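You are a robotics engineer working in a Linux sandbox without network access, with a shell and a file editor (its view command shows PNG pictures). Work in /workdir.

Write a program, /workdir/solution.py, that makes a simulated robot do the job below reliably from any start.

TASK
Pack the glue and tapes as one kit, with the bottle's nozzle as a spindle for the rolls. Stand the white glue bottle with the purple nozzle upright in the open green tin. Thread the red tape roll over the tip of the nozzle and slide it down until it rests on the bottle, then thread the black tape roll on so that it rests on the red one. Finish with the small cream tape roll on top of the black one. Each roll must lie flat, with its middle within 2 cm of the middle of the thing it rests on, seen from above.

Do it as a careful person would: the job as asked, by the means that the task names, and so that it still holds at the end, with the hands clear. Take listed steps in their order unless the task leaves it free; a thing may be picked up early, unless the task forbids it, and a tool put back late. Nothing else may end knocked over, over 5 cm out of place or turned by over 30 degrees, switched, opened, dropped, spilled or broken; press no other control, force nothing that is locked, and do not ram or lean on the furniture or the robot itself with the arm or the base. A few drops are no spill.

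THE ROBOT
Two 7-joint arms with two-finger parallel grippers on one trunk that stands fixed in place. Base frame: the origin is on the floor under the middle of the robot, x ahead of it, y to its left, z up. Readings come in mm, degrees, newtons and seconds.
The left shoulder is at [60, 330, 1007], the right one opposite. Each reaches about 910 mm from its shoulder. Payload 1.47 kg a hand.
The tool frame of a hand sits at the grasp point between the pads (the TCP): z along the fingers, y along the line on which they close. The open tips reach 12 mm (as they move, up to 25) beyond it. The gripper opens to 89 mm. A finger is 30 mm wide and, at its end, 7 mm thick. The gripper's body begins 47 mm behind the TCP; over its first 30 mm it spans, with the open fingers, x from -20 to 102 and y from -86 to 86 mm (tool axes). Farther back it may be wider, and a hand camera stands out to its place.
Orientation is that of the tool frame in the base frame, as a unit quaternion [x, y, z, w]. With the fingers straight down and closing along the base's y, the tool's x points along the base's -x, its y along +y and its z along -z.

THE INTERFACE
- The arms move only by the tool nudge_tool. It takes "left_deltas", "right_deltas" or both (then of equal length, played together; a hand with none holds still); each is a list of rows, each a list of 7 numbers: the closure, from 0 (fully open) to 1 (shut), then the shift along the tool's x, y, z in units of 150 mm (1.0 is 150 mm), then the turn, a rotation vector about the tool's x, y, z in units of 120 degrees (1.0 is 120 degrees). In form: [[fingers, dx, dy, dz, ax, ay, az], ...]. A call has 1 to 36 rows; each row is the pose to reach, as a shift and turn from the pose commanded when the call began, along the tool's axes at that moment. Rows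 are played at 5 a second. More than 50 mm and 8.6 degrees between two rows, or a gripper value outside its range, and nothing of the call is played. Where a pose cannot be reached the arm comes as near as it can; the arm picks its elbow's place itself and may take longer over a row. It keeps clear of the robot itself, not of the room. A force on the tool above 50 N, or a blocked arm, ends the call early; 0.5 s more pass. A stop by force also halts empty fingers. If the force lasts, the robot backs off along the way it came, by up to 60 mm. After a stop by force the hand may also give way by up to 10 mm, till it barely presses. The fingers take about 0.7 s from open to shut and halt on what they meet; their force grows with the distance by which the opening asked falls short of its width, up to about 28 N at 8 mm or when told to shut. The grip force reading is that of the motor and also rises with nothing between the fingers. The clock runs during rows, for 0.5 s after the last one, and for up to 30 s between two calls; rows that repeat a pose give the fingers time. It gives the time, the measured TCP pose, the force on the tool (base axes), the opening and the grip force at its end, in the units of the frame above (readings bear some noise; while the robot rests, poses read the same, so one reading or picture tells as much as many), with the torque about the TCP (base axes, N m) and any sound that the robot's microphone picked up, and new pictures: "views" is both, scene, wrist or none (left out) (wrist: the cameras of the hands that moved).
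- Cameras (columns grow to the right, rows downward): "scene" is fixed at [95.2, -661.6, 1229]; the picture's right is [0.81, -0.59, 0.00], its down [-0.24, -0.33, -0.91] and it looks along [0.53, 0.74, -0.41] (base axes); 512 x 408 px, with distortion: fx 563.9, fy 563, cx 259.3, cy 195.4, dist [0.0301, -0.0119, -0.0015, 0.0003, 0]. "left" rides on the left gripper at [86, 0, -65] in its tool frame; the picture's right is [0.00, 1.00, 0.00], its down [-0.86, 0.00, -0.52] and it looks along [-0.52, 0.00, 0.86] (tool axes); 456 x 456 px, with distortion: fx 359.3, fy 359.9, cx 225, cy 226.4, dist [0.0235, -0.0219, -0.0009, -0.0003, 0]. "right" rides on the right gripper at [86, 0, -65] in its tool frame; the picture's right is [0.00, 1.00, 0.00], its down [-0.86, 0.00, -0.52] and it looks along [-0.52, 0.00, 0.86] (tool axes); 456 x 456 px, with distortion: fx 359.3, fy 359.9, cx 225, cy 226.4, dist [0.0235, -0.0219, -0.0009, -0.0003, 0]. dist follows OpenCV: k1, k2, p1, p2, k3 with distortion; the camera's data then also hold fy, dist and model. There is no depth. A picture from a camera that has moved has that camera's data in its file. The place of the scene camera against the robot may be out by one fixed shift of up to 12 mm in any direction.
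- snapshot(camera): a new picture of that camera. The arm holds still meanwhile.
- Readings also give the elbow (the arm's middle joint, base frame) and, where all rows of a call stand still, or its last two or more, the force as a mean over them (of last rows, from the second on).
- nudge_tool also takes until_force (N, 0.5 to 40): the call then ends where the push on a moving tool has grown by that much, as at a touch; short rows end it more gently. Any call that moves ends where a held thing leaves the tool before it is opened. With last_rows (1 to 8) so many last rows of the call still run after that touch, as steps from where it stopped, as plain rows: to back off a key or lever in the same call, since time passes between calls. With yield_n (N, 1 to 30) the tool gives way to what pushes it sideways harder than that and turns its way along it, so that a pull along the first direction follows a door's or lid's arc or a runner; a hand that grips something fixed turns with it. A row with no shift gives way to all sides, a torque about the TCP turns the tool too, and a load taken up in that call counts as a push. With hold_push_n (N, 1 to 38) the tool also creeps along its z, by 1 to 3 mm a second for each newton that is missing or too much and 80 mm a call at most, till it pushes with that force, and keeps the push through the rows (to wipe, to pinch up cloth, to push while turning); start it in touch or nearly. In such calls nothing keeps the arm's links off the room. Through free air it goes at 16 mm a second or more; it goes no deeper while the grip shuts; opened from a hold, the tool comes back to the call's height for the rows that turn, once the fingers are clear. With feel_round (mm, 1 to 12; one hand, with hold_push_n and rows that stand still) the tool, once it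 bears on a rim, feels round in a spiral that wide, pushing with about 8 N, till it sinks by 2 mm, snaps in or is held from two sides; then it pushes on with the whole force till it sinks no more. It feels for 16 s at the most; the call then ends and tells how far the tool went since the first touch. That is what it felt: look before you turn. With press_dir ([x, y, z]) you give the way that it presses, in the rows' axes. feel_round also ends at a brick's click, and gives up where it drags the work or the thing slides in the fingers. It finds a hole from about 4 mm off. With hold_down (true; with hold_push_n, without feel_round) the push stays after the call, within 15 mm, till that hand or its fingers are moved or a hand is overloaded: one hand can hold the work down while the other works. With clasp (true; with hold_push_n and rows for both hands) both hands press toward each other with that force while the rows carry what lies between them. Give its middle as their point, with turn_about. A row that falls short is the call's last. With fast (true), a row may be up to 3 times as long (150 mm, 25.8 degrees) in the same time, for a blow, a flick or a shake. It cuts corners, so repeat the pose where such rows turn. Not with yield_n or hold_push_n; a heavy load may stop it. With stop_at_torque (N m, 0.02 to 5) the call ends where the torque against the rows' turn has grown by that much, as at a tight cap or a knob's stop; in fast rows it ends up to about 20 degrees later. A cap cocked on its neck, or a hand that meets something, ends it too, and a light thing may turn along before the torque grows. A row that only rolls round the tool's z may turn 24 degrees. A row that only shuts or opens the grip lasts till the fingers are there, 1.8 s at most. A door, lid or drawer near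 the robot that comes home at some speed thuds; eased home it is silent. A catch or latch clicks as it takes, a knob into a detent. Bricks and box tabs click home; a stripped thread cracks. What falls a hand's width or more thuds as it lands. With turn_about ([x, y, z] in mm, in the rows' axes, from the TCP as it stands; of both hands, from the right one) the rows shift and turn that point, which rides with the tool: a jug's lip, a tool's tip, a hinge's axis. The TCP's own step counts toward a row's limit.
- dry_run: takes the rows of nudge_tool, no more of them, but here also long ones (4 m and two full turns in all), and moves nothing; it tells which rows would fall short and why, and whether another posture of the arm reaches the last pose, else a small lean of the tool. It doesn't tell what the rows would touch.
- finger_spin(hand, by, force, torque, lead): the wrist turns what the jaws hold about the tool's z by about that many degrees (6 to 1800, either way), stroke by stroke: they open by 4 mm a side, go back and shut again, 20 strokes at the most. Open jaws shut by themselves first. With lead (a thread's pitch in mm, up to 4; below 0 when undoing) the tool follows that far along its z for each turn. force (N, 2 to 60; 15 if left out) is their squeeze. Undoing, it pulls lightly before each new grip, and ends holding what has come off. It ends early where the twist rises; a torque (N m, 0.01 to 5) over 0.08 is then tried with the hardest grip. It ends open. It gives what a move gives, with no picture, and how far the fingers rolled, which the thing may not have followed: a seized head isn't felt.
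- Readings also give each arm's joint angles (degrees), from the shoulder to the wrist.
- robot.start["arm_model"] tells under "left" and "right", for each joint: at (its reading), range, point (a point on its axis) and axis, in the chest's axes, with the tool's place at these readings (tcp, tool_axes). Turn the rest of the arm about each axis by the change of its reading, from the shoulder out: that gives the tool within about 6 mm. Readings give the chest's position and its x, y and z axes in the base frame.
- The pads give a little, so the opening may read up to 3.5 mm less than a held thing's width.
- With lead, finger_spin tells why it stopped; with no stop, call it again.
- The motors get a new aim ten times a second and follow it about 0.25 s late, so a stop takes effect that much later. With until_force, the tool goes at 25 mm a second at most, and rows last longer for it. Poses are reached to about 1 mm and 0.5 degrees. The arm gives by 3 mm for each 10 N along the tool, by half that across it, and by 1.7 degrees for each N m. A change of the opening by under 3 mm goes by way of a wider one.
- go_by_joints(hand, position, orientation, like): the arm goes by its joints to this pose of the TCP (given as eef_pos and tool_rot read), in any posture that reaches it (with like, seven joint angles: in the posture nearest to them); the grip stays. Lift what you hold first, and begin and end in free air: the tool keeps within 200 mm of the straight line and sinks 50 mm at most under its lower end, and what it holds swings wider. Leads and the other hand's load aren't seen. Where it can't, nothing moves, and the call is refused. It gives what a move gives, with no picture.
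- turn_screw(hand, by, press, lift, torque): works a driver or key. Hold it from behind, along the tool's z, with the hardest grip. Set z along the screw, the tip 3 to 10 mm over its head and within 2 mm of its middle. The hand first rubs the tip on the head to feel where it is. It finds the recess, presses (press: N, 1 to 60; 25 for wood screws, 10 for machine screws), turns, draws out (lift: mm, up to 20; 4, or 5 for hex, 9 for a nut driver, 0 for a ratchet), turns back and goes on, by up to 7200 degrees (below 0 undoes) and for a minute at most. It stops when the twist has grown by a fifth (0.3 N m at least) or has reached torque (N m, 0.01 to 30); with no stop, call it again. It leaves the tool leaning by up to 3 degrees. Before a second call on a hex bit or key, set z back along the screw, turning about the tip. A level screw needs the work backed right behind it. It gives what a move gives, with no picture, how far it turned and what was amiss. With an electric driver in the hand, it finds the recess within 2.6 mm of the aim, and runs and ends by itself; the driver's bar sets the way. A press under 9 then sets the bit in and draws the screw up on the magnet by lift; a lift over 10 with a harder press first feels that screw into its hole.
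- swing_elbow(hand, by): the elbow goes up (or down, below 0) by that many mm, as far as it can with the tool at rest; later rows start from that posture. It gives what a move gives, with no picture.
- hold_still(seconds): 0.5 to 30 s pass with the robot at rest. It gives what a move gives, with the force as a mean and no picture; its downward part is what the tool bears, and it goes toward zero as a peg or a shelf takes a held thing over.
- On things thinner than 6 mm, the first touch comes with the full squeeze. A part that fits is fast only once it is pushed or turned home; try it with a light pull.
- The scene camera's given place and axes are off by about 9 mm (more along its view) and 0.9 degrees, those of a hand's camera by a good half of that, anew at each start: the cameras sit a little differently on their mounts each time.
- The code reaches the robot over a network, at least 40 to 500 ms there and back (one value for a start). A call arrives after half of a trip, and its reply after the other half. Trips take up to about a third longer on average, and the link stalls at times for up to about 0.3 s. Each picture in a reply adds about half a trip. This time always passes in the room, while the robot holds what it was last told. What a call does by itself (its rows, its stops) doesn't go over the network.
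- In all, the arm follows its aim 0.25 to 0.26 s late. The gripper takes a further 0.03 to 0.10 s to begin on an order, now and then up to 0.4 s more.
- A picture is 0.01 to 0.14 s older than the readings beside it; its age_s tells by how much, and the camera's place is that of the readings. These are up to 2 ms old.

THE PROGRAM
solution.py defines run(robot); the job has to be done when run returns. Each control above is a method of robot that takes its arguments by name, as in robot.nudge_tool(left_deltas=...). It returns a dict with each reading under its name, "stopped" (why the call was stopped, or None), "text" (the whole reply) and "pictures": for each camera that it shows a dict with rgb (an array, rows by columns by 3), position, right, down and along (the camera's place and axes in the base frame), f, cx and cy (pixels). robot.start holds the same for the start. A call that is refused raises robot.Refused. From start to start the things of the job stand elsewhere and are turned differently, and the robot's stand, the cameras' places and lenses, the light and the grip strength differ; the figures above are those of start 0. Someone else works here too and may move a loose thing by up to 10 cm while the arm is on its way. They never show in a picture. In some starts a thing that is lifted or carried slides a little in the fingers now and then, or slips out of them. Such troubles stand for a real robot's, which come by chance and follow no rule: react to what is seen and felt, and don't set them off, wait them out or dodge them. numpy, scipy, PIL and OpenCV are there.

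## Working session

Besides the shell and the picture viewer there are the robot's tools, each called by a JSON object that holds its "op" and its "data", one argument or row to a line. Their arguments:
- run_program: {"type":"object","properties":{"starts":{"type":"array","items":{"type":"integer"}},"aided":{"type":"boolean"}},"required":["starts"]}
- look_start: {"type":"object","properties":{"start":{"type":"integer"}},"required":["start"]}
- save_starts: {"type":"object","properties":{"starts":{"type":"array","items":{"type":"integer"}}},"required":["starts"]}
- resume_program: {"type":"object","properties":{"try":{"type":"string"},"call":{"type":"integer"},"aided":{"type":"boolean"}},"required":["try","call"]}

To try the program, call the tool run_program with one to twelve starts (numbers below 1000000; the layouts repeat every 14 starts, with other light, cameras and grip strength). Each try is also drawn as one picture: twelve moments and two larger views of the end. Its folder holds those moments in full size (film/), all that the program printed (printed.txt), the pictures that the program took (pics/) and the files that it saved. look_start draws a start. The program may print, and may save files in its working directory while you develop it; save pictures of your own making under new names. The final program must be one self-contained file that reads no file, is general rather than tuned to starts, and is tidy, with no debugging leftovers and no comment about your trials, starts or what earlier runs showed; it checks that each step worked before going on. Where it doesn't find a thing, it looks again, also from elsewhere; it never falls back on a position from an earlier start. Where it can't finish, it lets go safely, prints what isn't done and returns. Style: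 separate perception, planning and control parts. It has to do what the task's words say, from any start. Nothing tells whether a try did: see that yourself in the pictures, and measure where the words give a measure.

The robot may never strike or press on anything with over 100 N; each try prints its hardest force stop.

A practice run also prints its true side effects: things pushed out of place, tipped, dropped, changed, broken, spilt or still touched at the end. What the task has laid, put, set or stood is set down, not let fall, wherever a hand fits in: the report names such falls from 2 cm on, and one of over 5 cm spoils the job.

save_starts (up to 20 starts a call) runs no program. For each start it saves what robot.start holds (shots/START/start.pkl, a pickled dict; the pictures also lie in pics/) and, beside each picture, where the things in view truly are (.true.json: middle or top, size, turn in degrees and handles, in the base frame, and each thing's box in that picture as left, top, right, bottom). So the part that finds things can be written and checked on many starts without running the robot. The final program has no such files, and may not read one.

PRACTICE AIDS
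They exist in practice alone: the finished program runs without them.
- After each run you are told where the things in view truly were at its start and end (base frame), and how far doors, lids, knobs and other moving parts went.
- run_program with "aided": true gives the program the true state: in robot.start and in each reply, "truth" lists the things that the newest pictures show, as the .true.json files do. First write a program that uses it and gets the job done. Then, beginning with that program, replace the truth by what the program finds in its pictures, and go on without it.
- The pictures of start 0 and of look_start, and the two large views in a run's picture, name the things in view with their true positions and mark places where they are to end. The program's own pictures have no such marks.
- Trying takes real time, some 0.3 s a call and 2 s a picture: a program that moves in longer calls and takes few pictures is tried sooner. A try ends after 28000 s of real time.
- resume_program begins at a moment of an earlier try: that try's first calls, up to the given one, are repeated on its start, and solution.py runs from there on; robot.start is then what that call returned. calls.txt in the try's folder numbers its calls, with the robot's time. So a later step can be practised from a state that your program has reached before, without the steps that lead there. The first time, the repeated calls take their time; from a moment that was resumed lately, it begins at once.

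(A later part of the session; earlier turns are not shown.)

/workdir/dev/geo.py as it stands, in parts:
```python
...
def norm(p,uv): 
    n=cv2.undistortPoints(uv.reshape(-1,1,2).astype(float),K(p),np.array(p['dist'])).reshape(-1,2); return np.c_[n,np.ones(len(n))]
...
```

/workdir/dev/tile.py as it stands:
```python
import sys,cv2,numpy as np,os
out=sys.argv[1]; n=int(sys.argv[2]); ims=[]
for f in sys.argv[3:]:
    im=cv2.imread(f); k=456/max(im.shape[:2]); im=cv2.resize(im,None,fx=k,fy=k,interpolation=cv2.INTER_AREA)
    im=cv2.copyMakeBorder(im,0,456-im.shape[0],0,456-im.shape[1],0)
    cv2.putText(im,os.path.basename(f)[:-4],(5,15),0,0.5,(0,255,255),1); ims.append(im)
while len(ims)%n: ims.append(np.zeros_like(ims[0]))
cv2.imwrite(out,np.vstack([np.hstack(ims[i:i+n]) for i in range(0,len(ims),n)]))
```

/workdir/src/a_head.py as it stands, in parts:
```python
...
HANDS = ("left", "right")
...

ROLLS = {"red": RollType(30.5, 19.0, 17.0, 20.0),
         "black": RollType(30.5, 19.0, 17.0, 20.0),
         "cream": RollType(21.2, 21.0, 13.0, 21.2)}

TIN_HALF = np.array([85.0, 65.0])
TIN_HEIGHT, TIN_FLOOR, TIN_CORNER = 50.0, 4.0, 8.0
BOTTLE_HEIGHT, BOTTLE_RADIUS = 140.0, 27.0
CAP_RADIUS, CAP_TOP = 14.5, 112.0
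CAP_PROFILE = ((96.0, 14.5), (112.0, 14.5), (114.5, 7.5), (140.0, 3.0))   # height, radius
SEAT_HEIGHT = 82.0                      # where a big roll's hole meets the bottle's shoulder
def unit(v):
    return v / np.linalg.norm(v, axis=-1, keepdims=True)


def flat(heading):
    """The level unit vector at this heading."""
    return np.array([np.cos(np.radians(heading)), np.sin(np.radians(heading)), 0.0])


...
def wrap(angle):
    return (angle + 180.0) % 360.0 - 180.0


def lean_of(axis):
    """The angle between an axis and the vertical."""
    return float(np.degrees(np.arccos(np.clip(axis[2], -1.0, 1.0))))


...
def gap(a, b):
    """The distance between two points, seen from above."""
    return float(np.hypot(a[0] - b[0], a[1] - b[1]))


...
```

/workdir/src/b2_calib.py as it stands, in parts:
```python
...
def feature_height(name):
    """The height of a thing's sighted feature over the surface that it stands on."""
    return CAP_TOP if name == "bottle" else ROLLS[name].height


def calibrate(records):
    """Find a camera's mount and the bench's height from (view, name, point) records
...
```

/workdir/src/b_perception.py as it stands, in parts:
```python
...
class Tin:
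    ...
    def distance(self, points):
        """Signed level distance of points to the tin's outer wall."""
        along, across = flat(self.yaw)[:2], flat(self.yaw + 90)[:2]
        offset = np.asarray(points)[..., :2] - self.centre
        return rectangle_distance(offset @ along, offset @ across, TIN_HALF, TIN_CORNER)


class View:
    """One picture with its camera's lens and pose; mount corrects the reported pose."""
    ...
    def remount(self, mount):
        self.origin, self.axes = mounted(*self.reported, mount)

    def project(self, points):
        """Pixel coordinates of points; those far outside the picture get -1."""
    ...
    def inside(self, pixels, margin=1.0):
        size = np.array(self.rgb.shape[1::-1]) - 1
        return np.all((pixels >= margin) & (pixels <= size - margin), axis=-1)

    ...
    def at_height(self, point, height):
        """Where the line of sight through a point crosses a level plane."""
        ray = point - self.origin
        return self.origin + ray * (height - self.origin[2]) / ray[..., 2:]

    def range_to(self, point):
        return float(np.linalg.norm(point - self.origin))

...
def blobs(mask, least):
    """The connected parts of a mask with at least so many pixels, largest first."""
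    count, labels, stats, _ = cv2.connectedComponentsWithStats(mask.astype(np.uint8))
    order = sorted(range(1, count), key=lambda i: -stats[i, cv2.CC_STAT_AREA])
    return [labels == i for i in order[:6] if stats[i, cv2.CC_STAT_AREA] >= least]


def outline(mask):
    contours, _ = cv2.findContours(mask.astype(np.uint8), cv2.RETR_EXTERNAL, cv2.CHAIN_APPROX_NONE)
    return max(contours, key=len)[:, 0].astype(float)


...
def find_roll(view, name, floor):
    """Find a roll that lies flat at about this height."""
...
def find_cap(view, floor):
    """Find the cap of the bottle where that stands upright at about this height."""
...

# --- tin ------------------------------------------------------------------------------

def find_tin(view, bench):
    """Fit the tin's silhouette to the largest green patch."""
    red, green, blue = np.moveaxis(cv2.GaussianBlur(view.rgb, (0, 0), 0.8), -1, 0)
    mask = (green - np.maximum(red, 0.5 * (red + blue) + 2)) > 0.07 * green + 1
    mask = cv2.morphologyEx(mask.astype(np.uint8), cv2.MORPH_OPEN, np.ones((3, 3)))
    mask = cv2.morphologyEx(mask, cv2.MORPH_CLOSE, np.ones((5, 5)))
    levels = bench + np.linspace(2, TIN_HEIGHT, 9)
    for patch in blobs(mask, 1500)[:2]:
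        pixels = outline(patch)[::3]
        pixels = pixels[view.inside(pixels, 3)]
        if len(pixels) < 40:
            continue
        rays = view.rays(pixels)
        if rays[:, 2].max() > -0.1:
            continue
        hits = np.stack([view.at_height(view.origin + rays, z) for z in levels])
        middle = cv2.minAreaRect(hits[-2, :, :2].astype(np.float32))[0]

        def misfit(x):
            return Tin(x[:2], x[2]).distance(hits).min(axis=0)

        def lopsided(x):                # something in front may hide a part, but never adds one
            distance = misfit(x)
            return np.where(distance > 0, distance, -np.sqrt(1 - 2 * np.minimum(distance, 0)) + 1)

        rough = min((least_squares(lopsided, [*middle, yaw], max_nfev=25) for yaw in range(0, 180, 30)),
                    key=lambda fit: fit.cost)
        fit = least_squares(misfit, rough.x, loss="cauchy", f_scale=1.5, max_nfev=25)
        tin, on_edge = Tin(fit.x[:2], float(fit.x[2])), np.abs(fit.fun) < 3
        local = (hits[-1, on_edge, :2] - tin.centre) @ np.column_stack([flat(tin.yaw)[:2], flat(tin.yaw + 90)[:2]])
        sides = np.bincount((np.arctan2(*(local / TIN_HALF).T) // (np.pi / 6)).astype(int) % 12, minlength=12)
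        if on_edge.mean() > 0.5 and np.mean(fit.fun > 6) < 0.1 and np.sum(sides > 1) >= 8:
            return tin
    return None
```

View /workdir/start0/pics/000_scene.png

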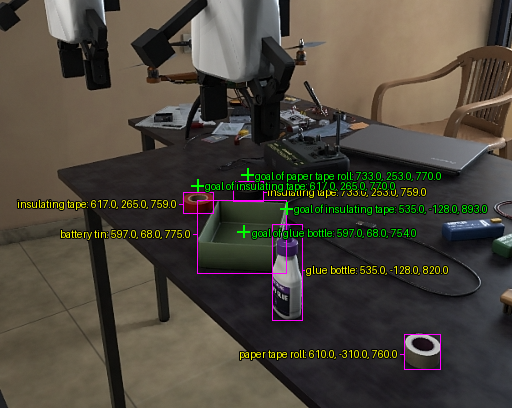

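```bash
cd /workdir; cat > dev/lib.py <<'EOF'
import sys,pickle,json,time,glob,numpy as np
exec(open('/workdir/src/a_head.py').read()+open('/workdir/src/b_perception.py').read()+open('/workdir/src/b2_calib.py').read()+open('/workdir/src/c_planning.py').read())
def truths(T):
    T=[t for t in T if 'centre' in t]
    tp=[t for t in T if t['name']=='insulating tape']; g=lambda n:[t for t in T if t['name']==n]
    return tp,g('paper tape roll'),g('glue bottle'),g('battery tin')
def start_truth(i):
    out={}
    for c in ['scene','left','right']:
        T=json.load(open(f'/workdir/shots/{i}/pics/000_{c}.true.json'))['things']
        tp,cr,bo,ti=truths(T)
        if len(tp)==2: out['red'],out['black']=tp
        if cr: out['cream']=cr[0]
        if bo: out['bottle']=bo[0]
        if ti: out['tin']=ti[0]
    return out
def pics(run):
    for e in pickle.load(open(f'/workdir/runs/{run}/log.pkl','rb')):
        for h,p in e['pictures'].items(): yield e,h,p
EOF
cat > dev/t_survey.py <<'EOF'
exec(open('dev/lib.py').read())
for i in [int(a) for a in sys.argv[1:]]:
    tr=start_truth(i)
    for k,(e,h,p) in enumerate(pics(f'007_start{i}')):
        v=View(p); out=f'{i:2d} {k:2d} {h[0]}'; t0=time.time()
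        for n in ['red','black','cream','bottle','tin']:
            r=find_cap(v,750) if n=='bottle' else find_tin(v,750) if n=='tin' else find_roll(v,n,750)
            t=tr.get(n)
            if t is None: out+=f' | {n} ??'; continue
            z=862 if n=='bottle' else 800 if n=='tin' else 750+ROLLS[n].height
            vis=v.inside(v.project(np.r_[t['centre'][:2],z]),25)
            if r is None: out+=f" | {n[:3]} {'MISS' if vis else '-':12s}"; continue
            if n=='tin': out+=f" | tin {gap(r.centre,t['centre']):4.1f} {(r.yaw-t['yaw']+90)%180-90:4.1f}"
            else: out+=f" | {n[:3]} {gap(v.at_height(r.point,z),t['centre']):4.1f} {r.point[2]-z:3.0f} {r.support:.1f}"
        print(out,f'{time.time()-t0:.1f}s')
EOF
python dev/t_survey.py 2 3 4 6 > viz/s1.txt & python dev/t_survey.py 7 8 9 10 > viz/s2.txt; wait; cat viz/s1.txt | cut -c1-125
```

```text
 2  0 l | red  5.7  15 1.0 | bla  4.1  14 1.0 | cre -            | bot -            | tin -            1.1s
 2  1 l | red  5.8  13 1.0 | bla  3.8  12 1.0 | cre -            | bot -            | tin -            1.0s
 2  2 l | red  5.7  11 1.0 | bla  3.7   9 1.0 | cre -            | bot -            | tin  4.6  1.0 1.1s
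 2  3 l | red  7.2  13 1.0 | bla  4.7  12 1.0 | cre -            | bot -            | tin  4.6  0.9 1.3s
 2  4 l | red  5.9  13 1.0 | bla  2.8  13 1.0 | cre -            | bot -            | tin -            1.6s
 2  5 l | red  5.3  14 1.0 | bla  3.5  13 1.0 | cre  6.1  16 1.0 | bot -            | tin  5.7  0.8 0.9s
 2  6 r | red -            | bla -            | cre  8.0  18 0.9 | bot  4.5  -7 1.0 | tin -            1.3s
 2  7 r | red -            | bla -            | cre  4.1   9 0.9 | bot -            | tin  4.8  0.7 1.5s
 2  8 r | red -            | bla -            | cre  6.6  10 1.0 | bot -            | tin -            1.6s
 2  9 r | red -            | bla -            | cre  5.7  10 0.9 | bot -            | tin -            1.4s
 2 10 r | red  7.9   6 1.0 | bla -            | cre  4.7   9 1.0 | bot -            | tin MISS         1.1s
 2 11 r | red  7.5  12 1.0 | bla  7.8  13 1.0 | cre  6.1  16 0.9 | bot -            | tin  5.2  0.8 0.8s
 3  0 l | red  2.0   7 1.0 | bla  2.4   8 0.8 | cre -            | bot -            | tin MISS         1.1s
 3  1 l | red  1.7   5 1.0 | bla -            | cre -            | bot -            | tin -            1.4s
 3  2 l | red  2.4   5 1.0 | bla -            | cre -            | bot -            | tin  3.5 -0.3 1.3s
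 3  3 l | red  2.6   6 1.0 | bla -            | cre -            | bot -            | tin MISS         1.3s
 3  4 l | red  1.7   5 1.0 | bla -            | cre -            | bot -            | tin -            1.6s
 3  5 l | red  2.1   8 1.0 | bla -            | cre  1.9   7 0.6 | bot  0.5  -3 1.0 | tin  2.6 -0.7 1.0s
 3  6 r | red -            | bla -            | cre  4.7   8 1.0 | bot  4.1  -6 1.0 | tin -            1.4s
 3  7 r | red -            | bla -            | cre  3.2   5 1.0 | bot -            | tin -            1.1s
 3  8 r | red -            | bla -            | cre  4.6   3 1.0 | bot MISS         | tin -            1.4s
 3  9 r | red -            | bla -            | cre MISS         | bot -            | tin -            1.6s
 3 10 r | red -            | bla -            | cre  3.8   5 1.0 | bot  6.1  -4 0.9 | tin -            1.3s
 3 11 r | red  5.8  13 1.0 | bla -            | cre MISS         | bot -            | tin  7.6 -1.2 1.2s
 4  0 l | red  1.4   0 1.0 | bla  4.0  -1 1.0 | cre -            | bot -            | tin -            1.2s
 4  1 l | red  1.0  -1 1.0 | bla  4.5  -3 1.0 | cre -            | bot -            | tin -            1.1s
 4  2 l | red  2.8  -2 1.0 | bla -            | cre -            | bot -            | tin -            1.1s
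 4  3 l | red  3.0  -3 1.0 | bla -            | cre -            | bot -            | tin MISS         1.5s
 4  4 l | red  2.4  -0 1.0 | bla  2.7  -2 1.0 | cre -            | bot -            | tin -            1.2s
 4  5 l | red  6.1  -1 0.7 | bla -            | cre  4.3   3 0.6 | bot -            | tin  0.7  0.5 1.3s
 4  6 r | red -            | bla -            | cre  6.4  14 1.0 | bot  8.0 -13 0.9 | tin -            1.3s
 4  7 r | red -            | bla -            | cre  7.9  10 1.0 | bot -            | tin -            1.4s
 4  8 r | red -            | bla -            | cre  7.3  12 0.8 | bot 10.6   1 1.0 | tin -            1.5s
 4  9 r | red -            | bla -            | cre  5.6  11 0.9 | bot  7.4   1 0.9 | tin -            1.4s
 4 10 r | red -            | bla -            | cre  8.3   9 1.0 | bot -            | tin -            1.1s
 4 11 r | red  4.8  14 0.7 | bla -            | cre -            | bot -            | tin  6.3  0.8 1.1s
 6  0 l | red  5.5   1 1.0 | bla 12.6   2 1.0 | cre -            | bot -            | tin ?? 1.0s
 6  1 l | red  6.6  -5 1.0 | bla -            | cre -            | bot -            | tin ?? 1.3s
 6  2 l | red  7.2  -1 1.0 | bla -            | cre -            | bot -            | tin ?? 1.2s
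 6  3 l | red  9.8  -3 1.0 | bla -            | cre -            | bot -            | tin ?? 1.3s
 6  4 l | red  3.9  -6 1.0 | bla -            | cre -            | bot -            | tin ?? 1.2s
 6  5 l | red  5.9   2 1.0 | bla -            | cre  8.8  -1 1.0 | bot -            | tin ?? 0.9s
 6  6 r | red -            | bla -            | cre  3.2   6 0.9 | bot  4.8 -16 0.8 | tin ?? 1.3s
 6  7 r | red -            | bla -            | cre  4.6   0 1.0 | bot -            | tin ?? 1.1s
 6  8 r | red -            | bla -            | cre  2.3   2 0.9 | bot -            | tin ?? 1.2s
 6  9 r | red -            | bla -            | cre  1.5   0 0.9 | bot -            | tin ?? 1.4s
 6 10 r | red -            | bla -            | cre  4.7   1 1.0 | bot -            | tin ?? 1.1s
 6 11 r | red  1.1   6 1.0 | bla -            | cre  5.1   4 0.6 | bot -            | tin ?? 1.0s
```

```bash
cd /workdir; sed -i 's/if ti: out\[.tin.\]=ti\[0\]/if ti: out["tin"]=ti[0]/' dev/lib.py
cat >> dev/lib.py <<'EOF'
def run_truth(run):
    out={}
    for e in pickle.load(open(f'/workdir/runs/{run}/log.pkl','rb')):
        tp,cr,bo,ti=truths(e['truth'])
        if len(tp)==2: out['red'],out['black']=tp
        if cr: out['cream']=cr[0]
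        if bo: out['bottle']=bo[0]
        if ti: out['tin']=ti[0]
    return out
EOF
cat > dev/t_calib.py <<'EOF'
exec(open('dev/lib.py').read())
np.set_printoptions(precision=1,suppress=True,linewidth=200)
for i in [int(a) for a in sys.argv[1:]]:
    tr={**start_truth(i),**run_truth(f'007_start{i}')}
    for hand in HANDS:
        rec=[]
        for k,(e,h,p) in enumerate(pics(f'007_start{i}')):
            if h!=hand: continue
            v=View(p)
            for n in ['red','black','cream','bottle']:
                r=find_cap(v,750) if n=='bottle' else find_roll(v,n,750)
                if r and r.support>0.75: rec.append((v,n,r.point))
        if len(rec)<4: print(i,hand,'few'); continue
        m,b,mis=calibrate(rec)
        err={};dz={}
        for v,n,pt in rec:
            loc=(pt-v.origin)@v.axes
            v2=View.__new__(View); v2.__dict__=dict(v.__dict__); v2.remount(m)
            p2=v2.origin+v2.axes@loc
            z=b+feature_height(n)
            err.setdefault(n,[]).append(gap(v2.at_height(p2,z),tr[n]['centre'])); dz.setdefault(n,[]).append((p2[2]-z)/(v2.origin[2]-z)*100)
        print(i,hand[0],len(rec),m[:3],np.degrees(m[3:]),f'b{b:.1f} mis{mis.max():.1f}',' '.join(f'{n[:3]} {np.max(err[n]):.1f}/{np.median(dz[n]):.1f}%' for n in err))
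EOF
python dev/t_calib.py 2 3 4 6 7 > viz/s1.txt & python dev/t_calib.py 8 9 10 11 12 13 > viz/s2.txt; wait; cat viz/s1.txt viz/s2.txt
```

```text
2 l 13 [0.7 0.4 5.7] [-0.6  0.   0.2] b749.8 mis0.3 red 0.9/2.3% bla 0.7/2.3% cre 1.1/2.6%
2 r 10 [ 2.3 -0.7  1.7] [ 0.6 -0.   0.4] b750.2 mis0.2 cre 1.1/2.7% bot 0.2/-2.7% red 1.6/2.6% bla 1.0/2.9%
3 l 8 [ 0.2 -2.7 -0.6] [-0.1  0.2  0.1] b750.3 mis0.2 red 0.9/1.9% bla 0.8/1.9% bot 3.0/-0.8%
3 r 7 [0.3 1.  0.4] [-0.3 -0.2 -0.5] b751.8 mis0.6 cre 2.0/0.9% bot 1.6/-3.3% red 1.7/2.5%
4 l 8 [-0.9  0.8 -6.6] [ 0.1 -0.2  0.3] b750.0 mis0.1 red 1.3/1.7% bla 0.5/1.4%
4 r 8 [-3.4 -5.   6.1] [ 0.1 -0.1  0.1] b750.7 mis0.6 cre 0.7/1.5% bot 1.2/-4.5%
6 l 8 [ -1.1  -8.4 -12.5] [-0.2  0.1  0.2] b749.8 mis0.2 red 0.8/3.0% bla 1.0/3.4% cre 0.8/3.1%
6 r 7 [ 2.7  0.6 -5.7] [ 0.2  0.1 -0.2] b750.1 mis0.2 cre 0.3/2.3% bot 3.0/-3.0% red 0.7/2.8%
7 l 9 [-3.3  1.1  9.1] [ 0.1 -0.1  0.3] b751.1 mis0.1 red 1.0/2.4% bla 1.3/2.4% bot 1.1/0.1%
7 r 7 [-4.   1.2 -7.3] [-0.1  0.3  0.1] b749.8 mis0.7 cre 2.2/1.3% bot 2.9/-2.9%
8 l 9 [3.  1.3 5.5] [-0.2  0.1 -0.3] b750.0 mis0.2 bla 0.7/2.5% red 0.5/2.4%
8 r 10 [ 1.2 -0.6  5.6] [ 0.  -0.2 -0.2] b750.5 mis0.3 cre 1.3/1.1% bot 1.4/-2.8% red 0.8/1.7% bla 0.3/1.8%
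9 l 12 [-6.1  5.7  3.4] [-0.1  0.5 -0.5] b750.3 mis0.2 red 0.6/1.8% bla 0.6/1.7% cre 1.3/1.6% bot 0.2/-4.0%
9 r 9 [2.1 3.1 3.8] [0.  0.2 0.2] b750.6 mis0.5 cre 1.2/1.8% bot 1.4/-3.6%
10 l 7 [ 1.8 -6.7  9.8] [-0.6 -0.1 -0.2] b749.2 mis0.3 red 1.1/2.4% bla 0.9/2.7% cre 1.0/2.6%
10 r 8 [-0.2 -3.5  9.8] [ 0.2  0.4 -0. ] b750.9 mis0.4 cre 0.8/1.3% bot 0.6/-2.5% red 0.7/2.5%
11 l 10 [ 5.5 -1.7  5.8] [ 0.1 -0.4  0.2] b750.3 mis0.1 red 1.2/2.8% bla 0.9/2.8% cre 1.3/2.6% bot 3.1/-2.6%
11 r 11 [-2.6 -1.2  1.2] [-0.2 -0.1 -0. ] b750.5 mis0.7 cre 1.3/1.1% bot 1.0/-2.8%
12 l 7 [3.3 0.6 1.1] [0.  0.1 0.1] b750.5 mis0.1 red 0.7/2.3% bla 0.6/2.7% cre 0.5/5.9%
12 r 7 [ 3.  -1.2  0.9] [ 0.1  0.3 -0.4] b750.2 mis0.2 cre 1.4/2.8% bot 2.2/-2.5%
13 l 10 [-0.   0.8  0.5] [ 0.4 -0.4  0.4] b750.4 mis0.2 red 0.2/1.7% bla 0.3/2.0%
13 r 8 [ 2.4  6.4 -8.3] [-0.4  0.2 -0.5] b750.5 mis0.5 cre 1.0/2.0% bot 1.3/-3.4% bla 1.6/2.9%
```

```bash
cd /workdir; cat > dev/t_bias.py <<'EOF'
exec(open('dev/lib.py').read())
np.set_printoptions(precision=2,suppress=True,linewidth=200)
rows=[]; caps=[]
for i in [int(a) for a in sys.argv[2:]]:
    for hand in HANDS:
        rec=[]
        for k,(e,h,p) in enumerate(pics(f'007_start{i}')):
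            if h!=hand: continue
            v=View(p)
            for n in ['red','black','cream','bottle']:
                r=find_cap(v,750) if n=='bottle' else find_roll(v,n,750)
                if r and r.support>0.85: rec.append((v,n,r.point))
        m,b,mis=calibrate([r for r in rec if r[1]!='bottle'])
        for v,n,pt in rec:
            loc=(pt-v.origin)@v.axes
            v2=View.__new__(View); v2.__dict__=dict(v.__dict__); v2.remount(m)
            p2=v2.origin+v2.axes@loc
            z=750+feature_height(n)
            true=v2.at_height(p2,z)
            rows.append((i,hand,n,v2.range_to(true),v2.range_to(true)/v2.range_to(p2),lean_of(unit(v2.origin-true))))
        caps.append((i,hand,m,b))
pickle.dump((rows,caps),open(sys.argv[1],'wb'))
EOF
python dev/t_bias.py viz/b1.pkl 2 3 4 6 7 & python dev/t_bias.py viz/b2.pkl 8 9 10 11 12 13; wait
python - <<'EOF'
import pickle,numpy as np
rows=[];caps=[]
for f in('b1','b2'):
    r,c=pickle.load(open(f'/workdir/viz/{f}.pkl','rb')); rows+=r; caps+=c
print([round(c[3],1) for c in caps])
for n,R in(('red',20),('black',20),('cream',21.2),('bottle',14.5)):
    a=np.array([r[3:] for r in rows if r[2]==n]); A=np.c_[np.ones(len(a)),a[:,0]/359]
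    x=np.linalg.lstsq(A,R*a[:,1],rcond=None)[0]; print(n,len(a),x,np.std(A@x-R*a[:,1]),a[:,0].min(),a[:,0].max())
EOF
```

```text
[749.8, 750.2, 750.3, 750.1, 750.0, 749.4, 749.8, 750.1, 751.1, 752.7, 750.0, 750.1, 750.0, 750.1, 748.1, 749.6, 750.3, 751.0, 750.5, 750.2, 750.4, 750.0]
red 55 [20.4519186   0.03669102] 0.10431942343416001 265.3866362167067 510.2848923684768
black 42 [20.39135727  0.10424774] 0.10394537511095489 282.83451730662847 458.4461547597473
cream 60 [21.35153642  0.34878071] 0.17303162623384116 272.73334997785304 514.9057508060596
bottle 19 [14.1029245   0.03365937] 0.19754264430032425 181.94159052597945 398.4463573968612
```

```bash
cd /workdir; sed -i 's/RollType(30.5, 19.0, 17.0, 20.0)/RollType(30.5, 19.0, 17.0, 20.5)/g; s/RollType(21.2, 21.0, 13.0, 21.2)/RollType(21.5, 21.0, 13.0, 21.5)/' src/a_head.py
cat > dev/t_x.py <<'EOF'
exec(open('dev/lib.py').read())
ims=[]
for run in ('003_start0','004_start0'):
    L=pickle.load(open(f'runs/{run}/log.pkl','rb'))
    print(run,len(L),type(L[0]),list(L[0])[:30] if isinstance(L[0],dict) else None)
EOF
python dev/t_x.py; ls runs/003_start0/pics runs/004_start0/pics | head -120 | tr '\n' ' '
```

```text
003_start0 14 <class 'dict'> ['stopped', 'text', 'time_s', 'left_eef_pos', 'left_tool_rot', 'left_force', 'left_torque', 'left_gripper_width', 'left_grasp_force', 'left_joint angles', 'left_elbow', 'right_eef_pos', 'right_tool_rot', 'right_force', 'right_torque', 'right_gripper_width', 'right_grasp_force', 'right_joint angles', 'right_elbow', "right joints allow a turn about the tool's z of", 'chest position', 'chest axes', 'truth', 'pictures']
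004_start0 44 <class 'dict'> ['stopped', 'text', 'time_s', 'left_eef_pos', 'left_tool_rot', 'left_force', 'left_torque', 'left_gripper_width', 'left_grasp_force', 'left_joint angles', 'left_elbow', 'right_eef_pos', 'right_tool_rot', 'right_force', 'right_torque', 'right_gripper_width', 'right_grasp_force', 'right_joint angles', 'right_elbow', "right joints allow a turn about the tool's z of", 'chest position', 'chest axes', 'truth', 'pictures']
runs/003_start0/pics: 000_left.json 000_left.png 000_right.json 000_right.png 000_scene.json 000_scene.png 002_right.json 002_right.png 002_scene.json 002_scene.png 003_right.json 003_right.png 004_right.json 004_right.png 005_right.json 005_right.png 007_right.json 007_right.png 008_right.json 008_right.png 010_right.json 010_right.png 014_right.json 014_right.png 014_scene.json 014_scene.png 036_right.json 036_right.png 037_right.json 037_right.png 038_right.json 038_right.png 041_left.json 041_left.png 042_left.json 042_left.png 043_left.json 043_left.png 043_scene.json 043_scene.png  runs/004_start0/pics: 000_left.json 000_left.png 000_right.json 000_right.png 000_scene.json 000_scene.png 002_right.json 002_right.png 005_left.json 005_left.png 007_right.json 007_right.png 008_right.json 008_right.png 010_right.json 010_right.png 011_right.json 011_right.png 012_right.json 012_right.png 014_right.json 014_right.png 014_scene.json 014_scene.png 016_right.json 016_right.png 017_right.json 017_right.png 019_right.json 019_right.png 019_scene.json 019_scene.png 021_left.json 021_left.png 023_left.json 023_left.png 024_left.json 024_left.png 025_left.json 025_left.png 027_left.json 027_left.png 028_left.json 028_left.png 030_left.json 030_left.png 031_left.json 031_left.png 032_left.json 032_left.png 032_scene.json 032_scene.png 033_left.json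 033_left.png 034_left.json 034_left.png 034_scene.json 034_scene.png 036_left.json 036_left.png 038_left.json 038_left.png 039_left.json 039_left.png 040_left.json 040_left.png 042_left.json 042_left.png 043_left.json 043_left.png 045_left.json 045_left.png 046_left.json 046_left.png 047_left.json 047_left.png 047_scene.json 
```

```bash
cd /workdir; P=runs/004_start0/pics; python dev/tile.py viz/a.png 4 $P/008_right.png $P/010_right.png $P/012_right.png $P/014_right.png $P/016_right.png $P/019_right.png $P/040_left.png $P/042_left.png $P/043_left.png $P/045_left.png $P/046_left.png $P/047_left.png; ls $P | grep png | tail -22 | tr '\n' ' '
```

```text
042_left.png 043_left.png 045_left.png 046_left.png 047_left.png 047_scene.png 048_left.png 049_left.png 049_scene.png 051_right.png 052_right.png 054_right.png 055_right.png 056_right.png 058_right.png 059_right.png 060_right.png 062_right.png 062_scene.png 063_right.png 064_right.png 064_scene.png 
```

View /workdir/viz/a.png

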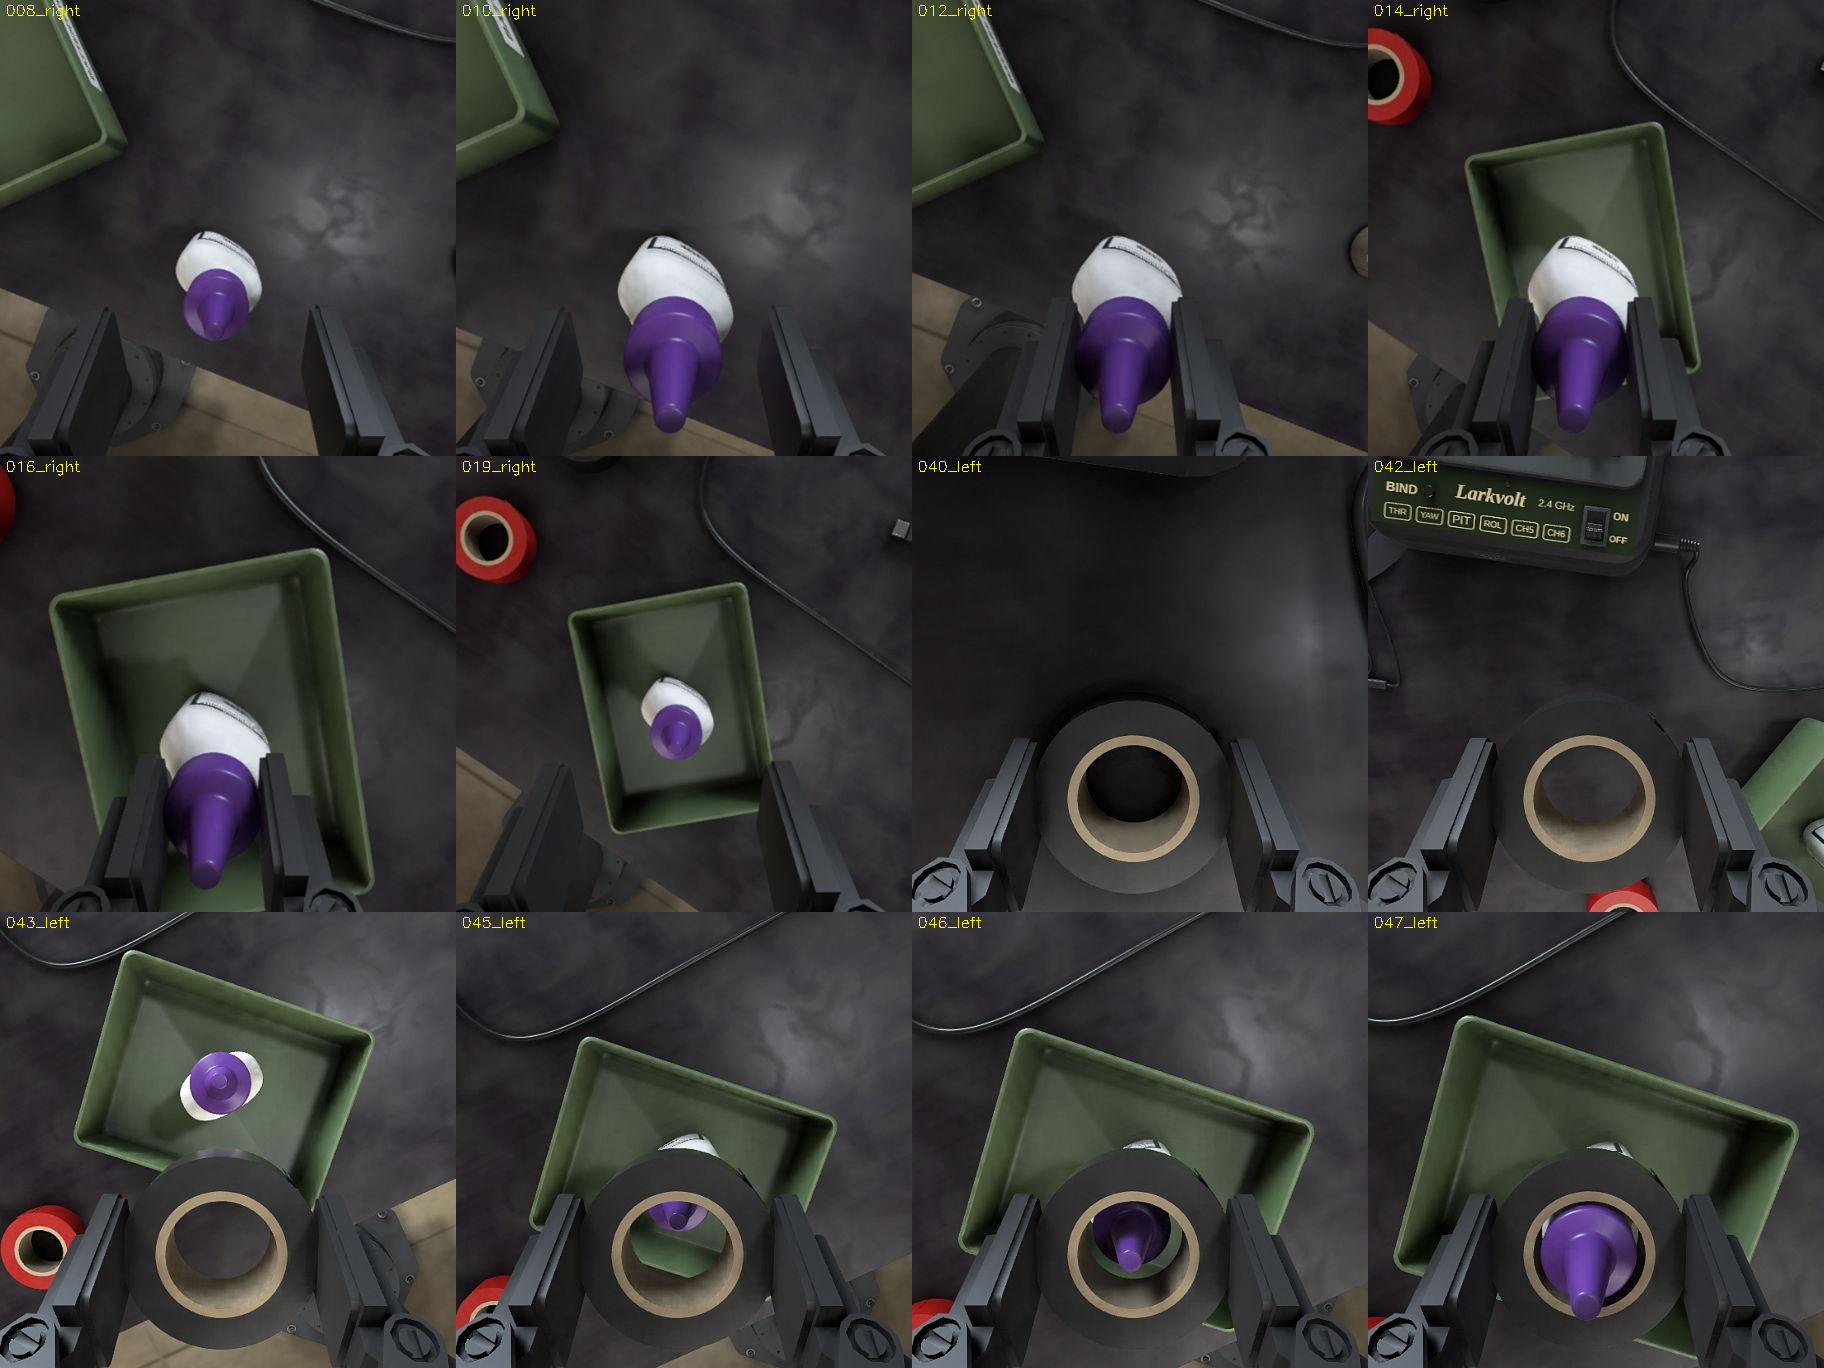

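```bash
cd /workdir; cat > dev/t_x.py <<'EOF'
exec(open('dev/lib.py').read())
ims=[]
def add(v):
    red, green, blue = np.moveaxis(cv2.GaussianBlur(v.rgb, (0, 0), 0.8), -1, 0)
    mask = (green - np.maximum(red, 0.5 * (red + blue) + 2)) > 0.07 * green + 1
    im=v.rgb[...,::-1].astype(np.uint8).copy(); im=(255*(im/255.)**0.7).astype(np.uint8)
    c,_=cv2.findContours(mask.astype(np.uint8),cv2.RETR_LIST,cv2.CHAIN_APPROX_NONE); cv2.drawContours(im,c,-1,(0,0,255),1)
    ims.append(cv2.resize(im,(300,300),interpolation=cv2.INTER_AREA))
for i in (2,3,4,6,7,8,9,10,11,12,13):
    P=list(pics(f'007_start{i}'))
    for k in (5,11):
        if k<len(P): add(View(P[k][2]))
while len(ims)%6: ims.append(ims[0]*0)
cv2.imwrite('viz/a.png',np.vstack([np.hstack(ims[i:i+6]) for i in range(0,len(ims),6)]))
EOF
python dev/t_x.py
```

```text
(no output)
```

View /workdir/viz/a.png

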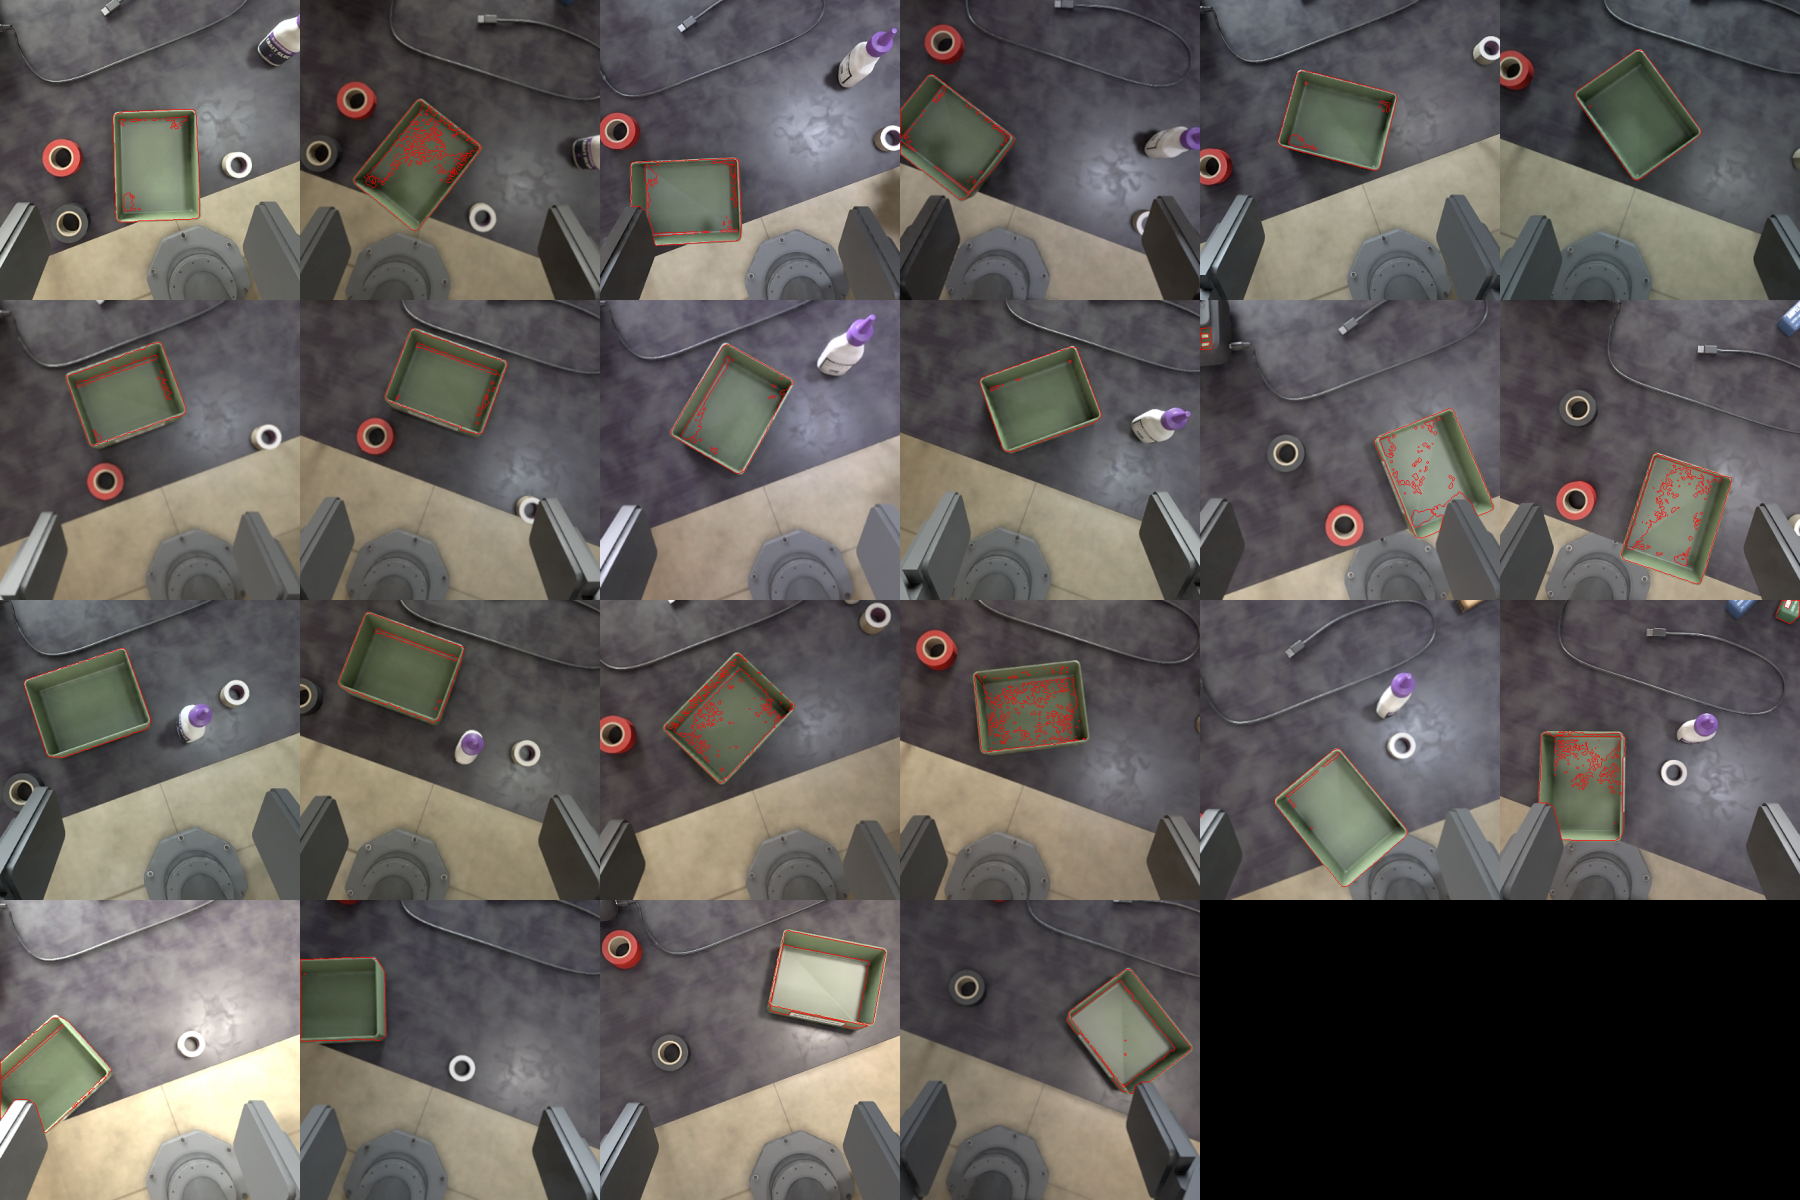

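```bash
cd /workdir; python - <<'EOF'
s=open('src/b_perception.py').read()
i=s.index('# --- tin ----')
s=s[:i]+'''# --- tin ------------------------------------------------------------------------------

def green_mask(view):
    """Where a picture is green, judged against the grey of the bench."""
    rgb = cv2.GaussianBlur(view.rgb, (0, 0), 1.0) + 4.0
    shares = rgb / rgb[..., 1:2]
    grey = (shares.min(axis=-1) > 0.88) & (shares.max(axis=-1) < 1.3) & (shares[..., 2] > 0.97)
    if grey.mean() > 0.05:
        shares = shares / np.sqrt(np.median(shares[grey], axis=0))
    mask = (shares[..., 0] < 0.945) & (shares[..., 2] < 0.93)
    return cv2.morphologyEx(mask.astype(np.uint8), cv2.MORPH_OPEN, np.ones((3, 3)))


def hull_edge(view, patch):
    """The pixels of a patch's outline that lie on its convex hull, the picture's border apart."""
    pixels = outline(patch)
    hull = cv2.convexHull(pixels.astype(np.float32))
    depth = np.array([cv2.pointPolygonTest(hull, tuple(pixel), True) for pixel in pixels])
    return pixels[(depth < 2.5) & view.inside(pixels, 3)]


def find_tin(view, bench):
    """Fit the tin's silhouette to a green patch; None unless just one pose fits."""
    mask = cv2.morphologyEx(green_mask(view), cv2.MORPH_CLOSE, np.ones((9, 9)))
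    for patch in blobs(mask, 1500)[:2]:
        pixels = hull_edge(view, patch)
        if len(pixels) < 100:
            continue
        rays = view.rays(pixels[::len(pixels) // 100])
        if rays[:, 2].max() > -0.1:
            continue
        hits = np.stack([view.at_height(view.origin + rays, bench + z) for z in np.linspace(2, TIN_HEIGHT, 7)])
        fits = sorted((least_squares(lambda x: Tin(x[:2], x[2]).distance(hits).min(axis=0), guess,
                                     loss="cauchy", f_scale=1.5, max_nfev=20)
                       for guess in tin_guesses(hits[-1, :, :2])), key=lambda fit: fit.cost)
        best = fits[0]
        on_edge = np.abs(best.fun) < 2.5
        rivals = [fit for fit in fits if gap(fit.x, best.x) > 10 or abs(wrap(2 * (fit.x[2] - best.x[2]))) > 20]
        alone = all(np.mean(np.abs(fit.fun) < 2.5) < on_edge.mean() - 0.08 for fit in rivals)
        pinned = on_edge.sum() > 3 and np.linalg.svd(best.jac[on_edge], compute_uv=False)[-1] > 1.5
        if alone and pinned and on_edge.mean() > 0.65 and np.mean(best.fun > 6) < 0.05:
            return Tin(best.x[:2], float(best.x[2]))
    return None


def tin_guesses(points):
    """Poses of the tin that share a corner with the box round some points on its rim."""
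    hull = cv2.convexHull(points.astype(np.float32))[:, 0]
    sides = np.roll(hull, -1, axis=0) - hull
    angles, lengths = np.arctan2(sides[:, 1], sides[:, 0]), np.linalg.norm(sides, axis=1)
    yaw = np.degrees(np.angle(np.sum(lengths ** 2 * np.exp(4j * angles)))) / 4
    for turn in (yaw, yaw + 90):
        axes = np.column_stack([flat(turn)[:2], flat(turn + 90)[:2]])
        low, high = (points @ axes).min(axis=0) + TIN_HALF, (points @ axes).max(axis=0) - TIN_HALF
        for along in (low[0], high[0]):
            for across in (low[1], high[1]):
                yield [*(axes @ [along, across]), turn]
'''
open('src/b_perception.py','w').write(s)
s=open('src/a_head.py').read()
s=s.replace("CAP_RADIUS, CAP_TOP = 14.5, 112.0","CAP_RADIUS, CAP_TOP = 14.1, 112.0").replace("((96.0, 14.5), (112.0, 14.5),","((96.0, CAP_RADIUS), (CAP_TOP, CAP_RADIUS),")
open('src/a_head.py','w').write(s)
EOF
cat > dev/t_tin.py <<'EOF'
exec(open('dev/lib.py').read())
for run in sys.argv[1:]:
    i=int(run.split('start')[1]); tr={**start_truth(i),**run_truth(run)}; t=tr['tin']; out=run+':'; t0=time.time(); n=0
    for k,(e,h,p) in enumerate(pics(run)):
        if h=='scene': continue
        v=View(p); r=find_tin(v,750); n+=1
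        vis=v.inside(v.project(np.r_[t['centre'][:2],800]),25)
        if r: out+=f" {gap(r.centre,t['centre']):.0f}/{(r.yaw-t['yaw']+90)%180-90:.0f}"
        else: out+=f' MISS{k}' if vis else ' -'
    print(out,f'{(time.time()-t0)/n:.2f}s')
EOF
python dev/t_tin.py 007_start{2,3,4,6,7,8} 003_start0 > viz/s1.txt & python dev/t_tin.py 007_start{9,10,11,12,13} 004_start0 > viz/s2.txt; wait; cat viz/s1.txt viz/s2.txt
```

```text
007_start2: 8/1 6/1 3/1 5/1 10/1 6/1 - 4/1 5/-0 4/1 6/1 5/1 0.18s
007_start3: 2/-0 - 2/-0 2/-0 - 1/-0 - - - - - 7/-1 0.16s
007_start4: 2/1 - 2/1 3/0 - 2/1 - - - - - MISS11 0.16s
007_start6: 7/1 7/1 9/-0 7/-1 MISS4 MISS5 1/0 4/0 - - MISS10 3/0 0.16s
007_start7: 9/0 - - - - MISS5 - - - - - 4/-0 0.09s
007_start8: - - - MISS3 - 4/-0 4/-0 4/-0 - - - 1/-0 0.14s
003_start0: - - 9/0 - - 9/2 - 12/1 - - - - - - 0.15s
007_start9: 6/-0 10/-0 MISS2 6/-1 - 7/-1 - 5/-0 - - 6/-0 6/-0 0.16s
007_start10: 4/-1 - 5/-1 4/-0 - 4/-1 - - - - - 4/-1 0.17s
007_start11: 3/0 - - - - MISS5 - 2/-0 - - 3/-0 3/-1 0.13s
007_start12: 4/-1 - - 26/-88 - 6/-1 - 5/-1 - - 5/-1 5/-1 0.11s
007_start13: - - - - - 2/0 8/-1 - - - - 9/-1 0.13s
004_start0: - 4/-0 - - - - - 6/1 6/1 6/1 7/1 3/-0 - - - - 2/-0 2/-0 2/-0 2/-0 2/0 2/-0 - - - - - 2/-0 2/0 1/-0 1/0 1/0 2/-0 - - - - - 7/0 6/1 6/1 6/1 7/1 7/1 0.15s
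```

```bash
cd /workdir; cat > dev/t_x.py <<'EOF'
exec(open('dev/lib.py').read())
ims=[]
def add(v):
    mask=cv2.morphologyEx(green_mask(v), cv2.MORPH_CLOSE, np.ones((9, 9)))
    im=v.rgb[...,::-1].astype(np.uint8).copy(); im=(255*(im/255.)**0.7).astype(np.uint8)
    c,_=cv2.findContours(mask.astype(np.uint8),cv2.RETR_LIST,cv2.CHAIN_APPROX_NONE); cv2.drawContours(im,c,-1,(0,0,255),1)
    for b in blobs(mask,1500)[:1]:
        for x,y in hull_edge(v,b).astype(int): im[y,x]=(255,255,0)
    ims.append(cv2.resize(im,(380,380),interpolation=cv2.INTER_AREA))
for i,k in ((4,11),(6,4),(6,5),(6,10),(7,5),(11,5),(12,3),(9,2)):
    add(View(list(pics(f'007_start{i}'))[k][2]))
cv2.imwrite('viz/a.png',np.vstack([np.hstack(ims[i:i+4]) for i in range(0,len(ims),4)]))
EOF
python dev/t_x.py
```

```text
(no output)
```

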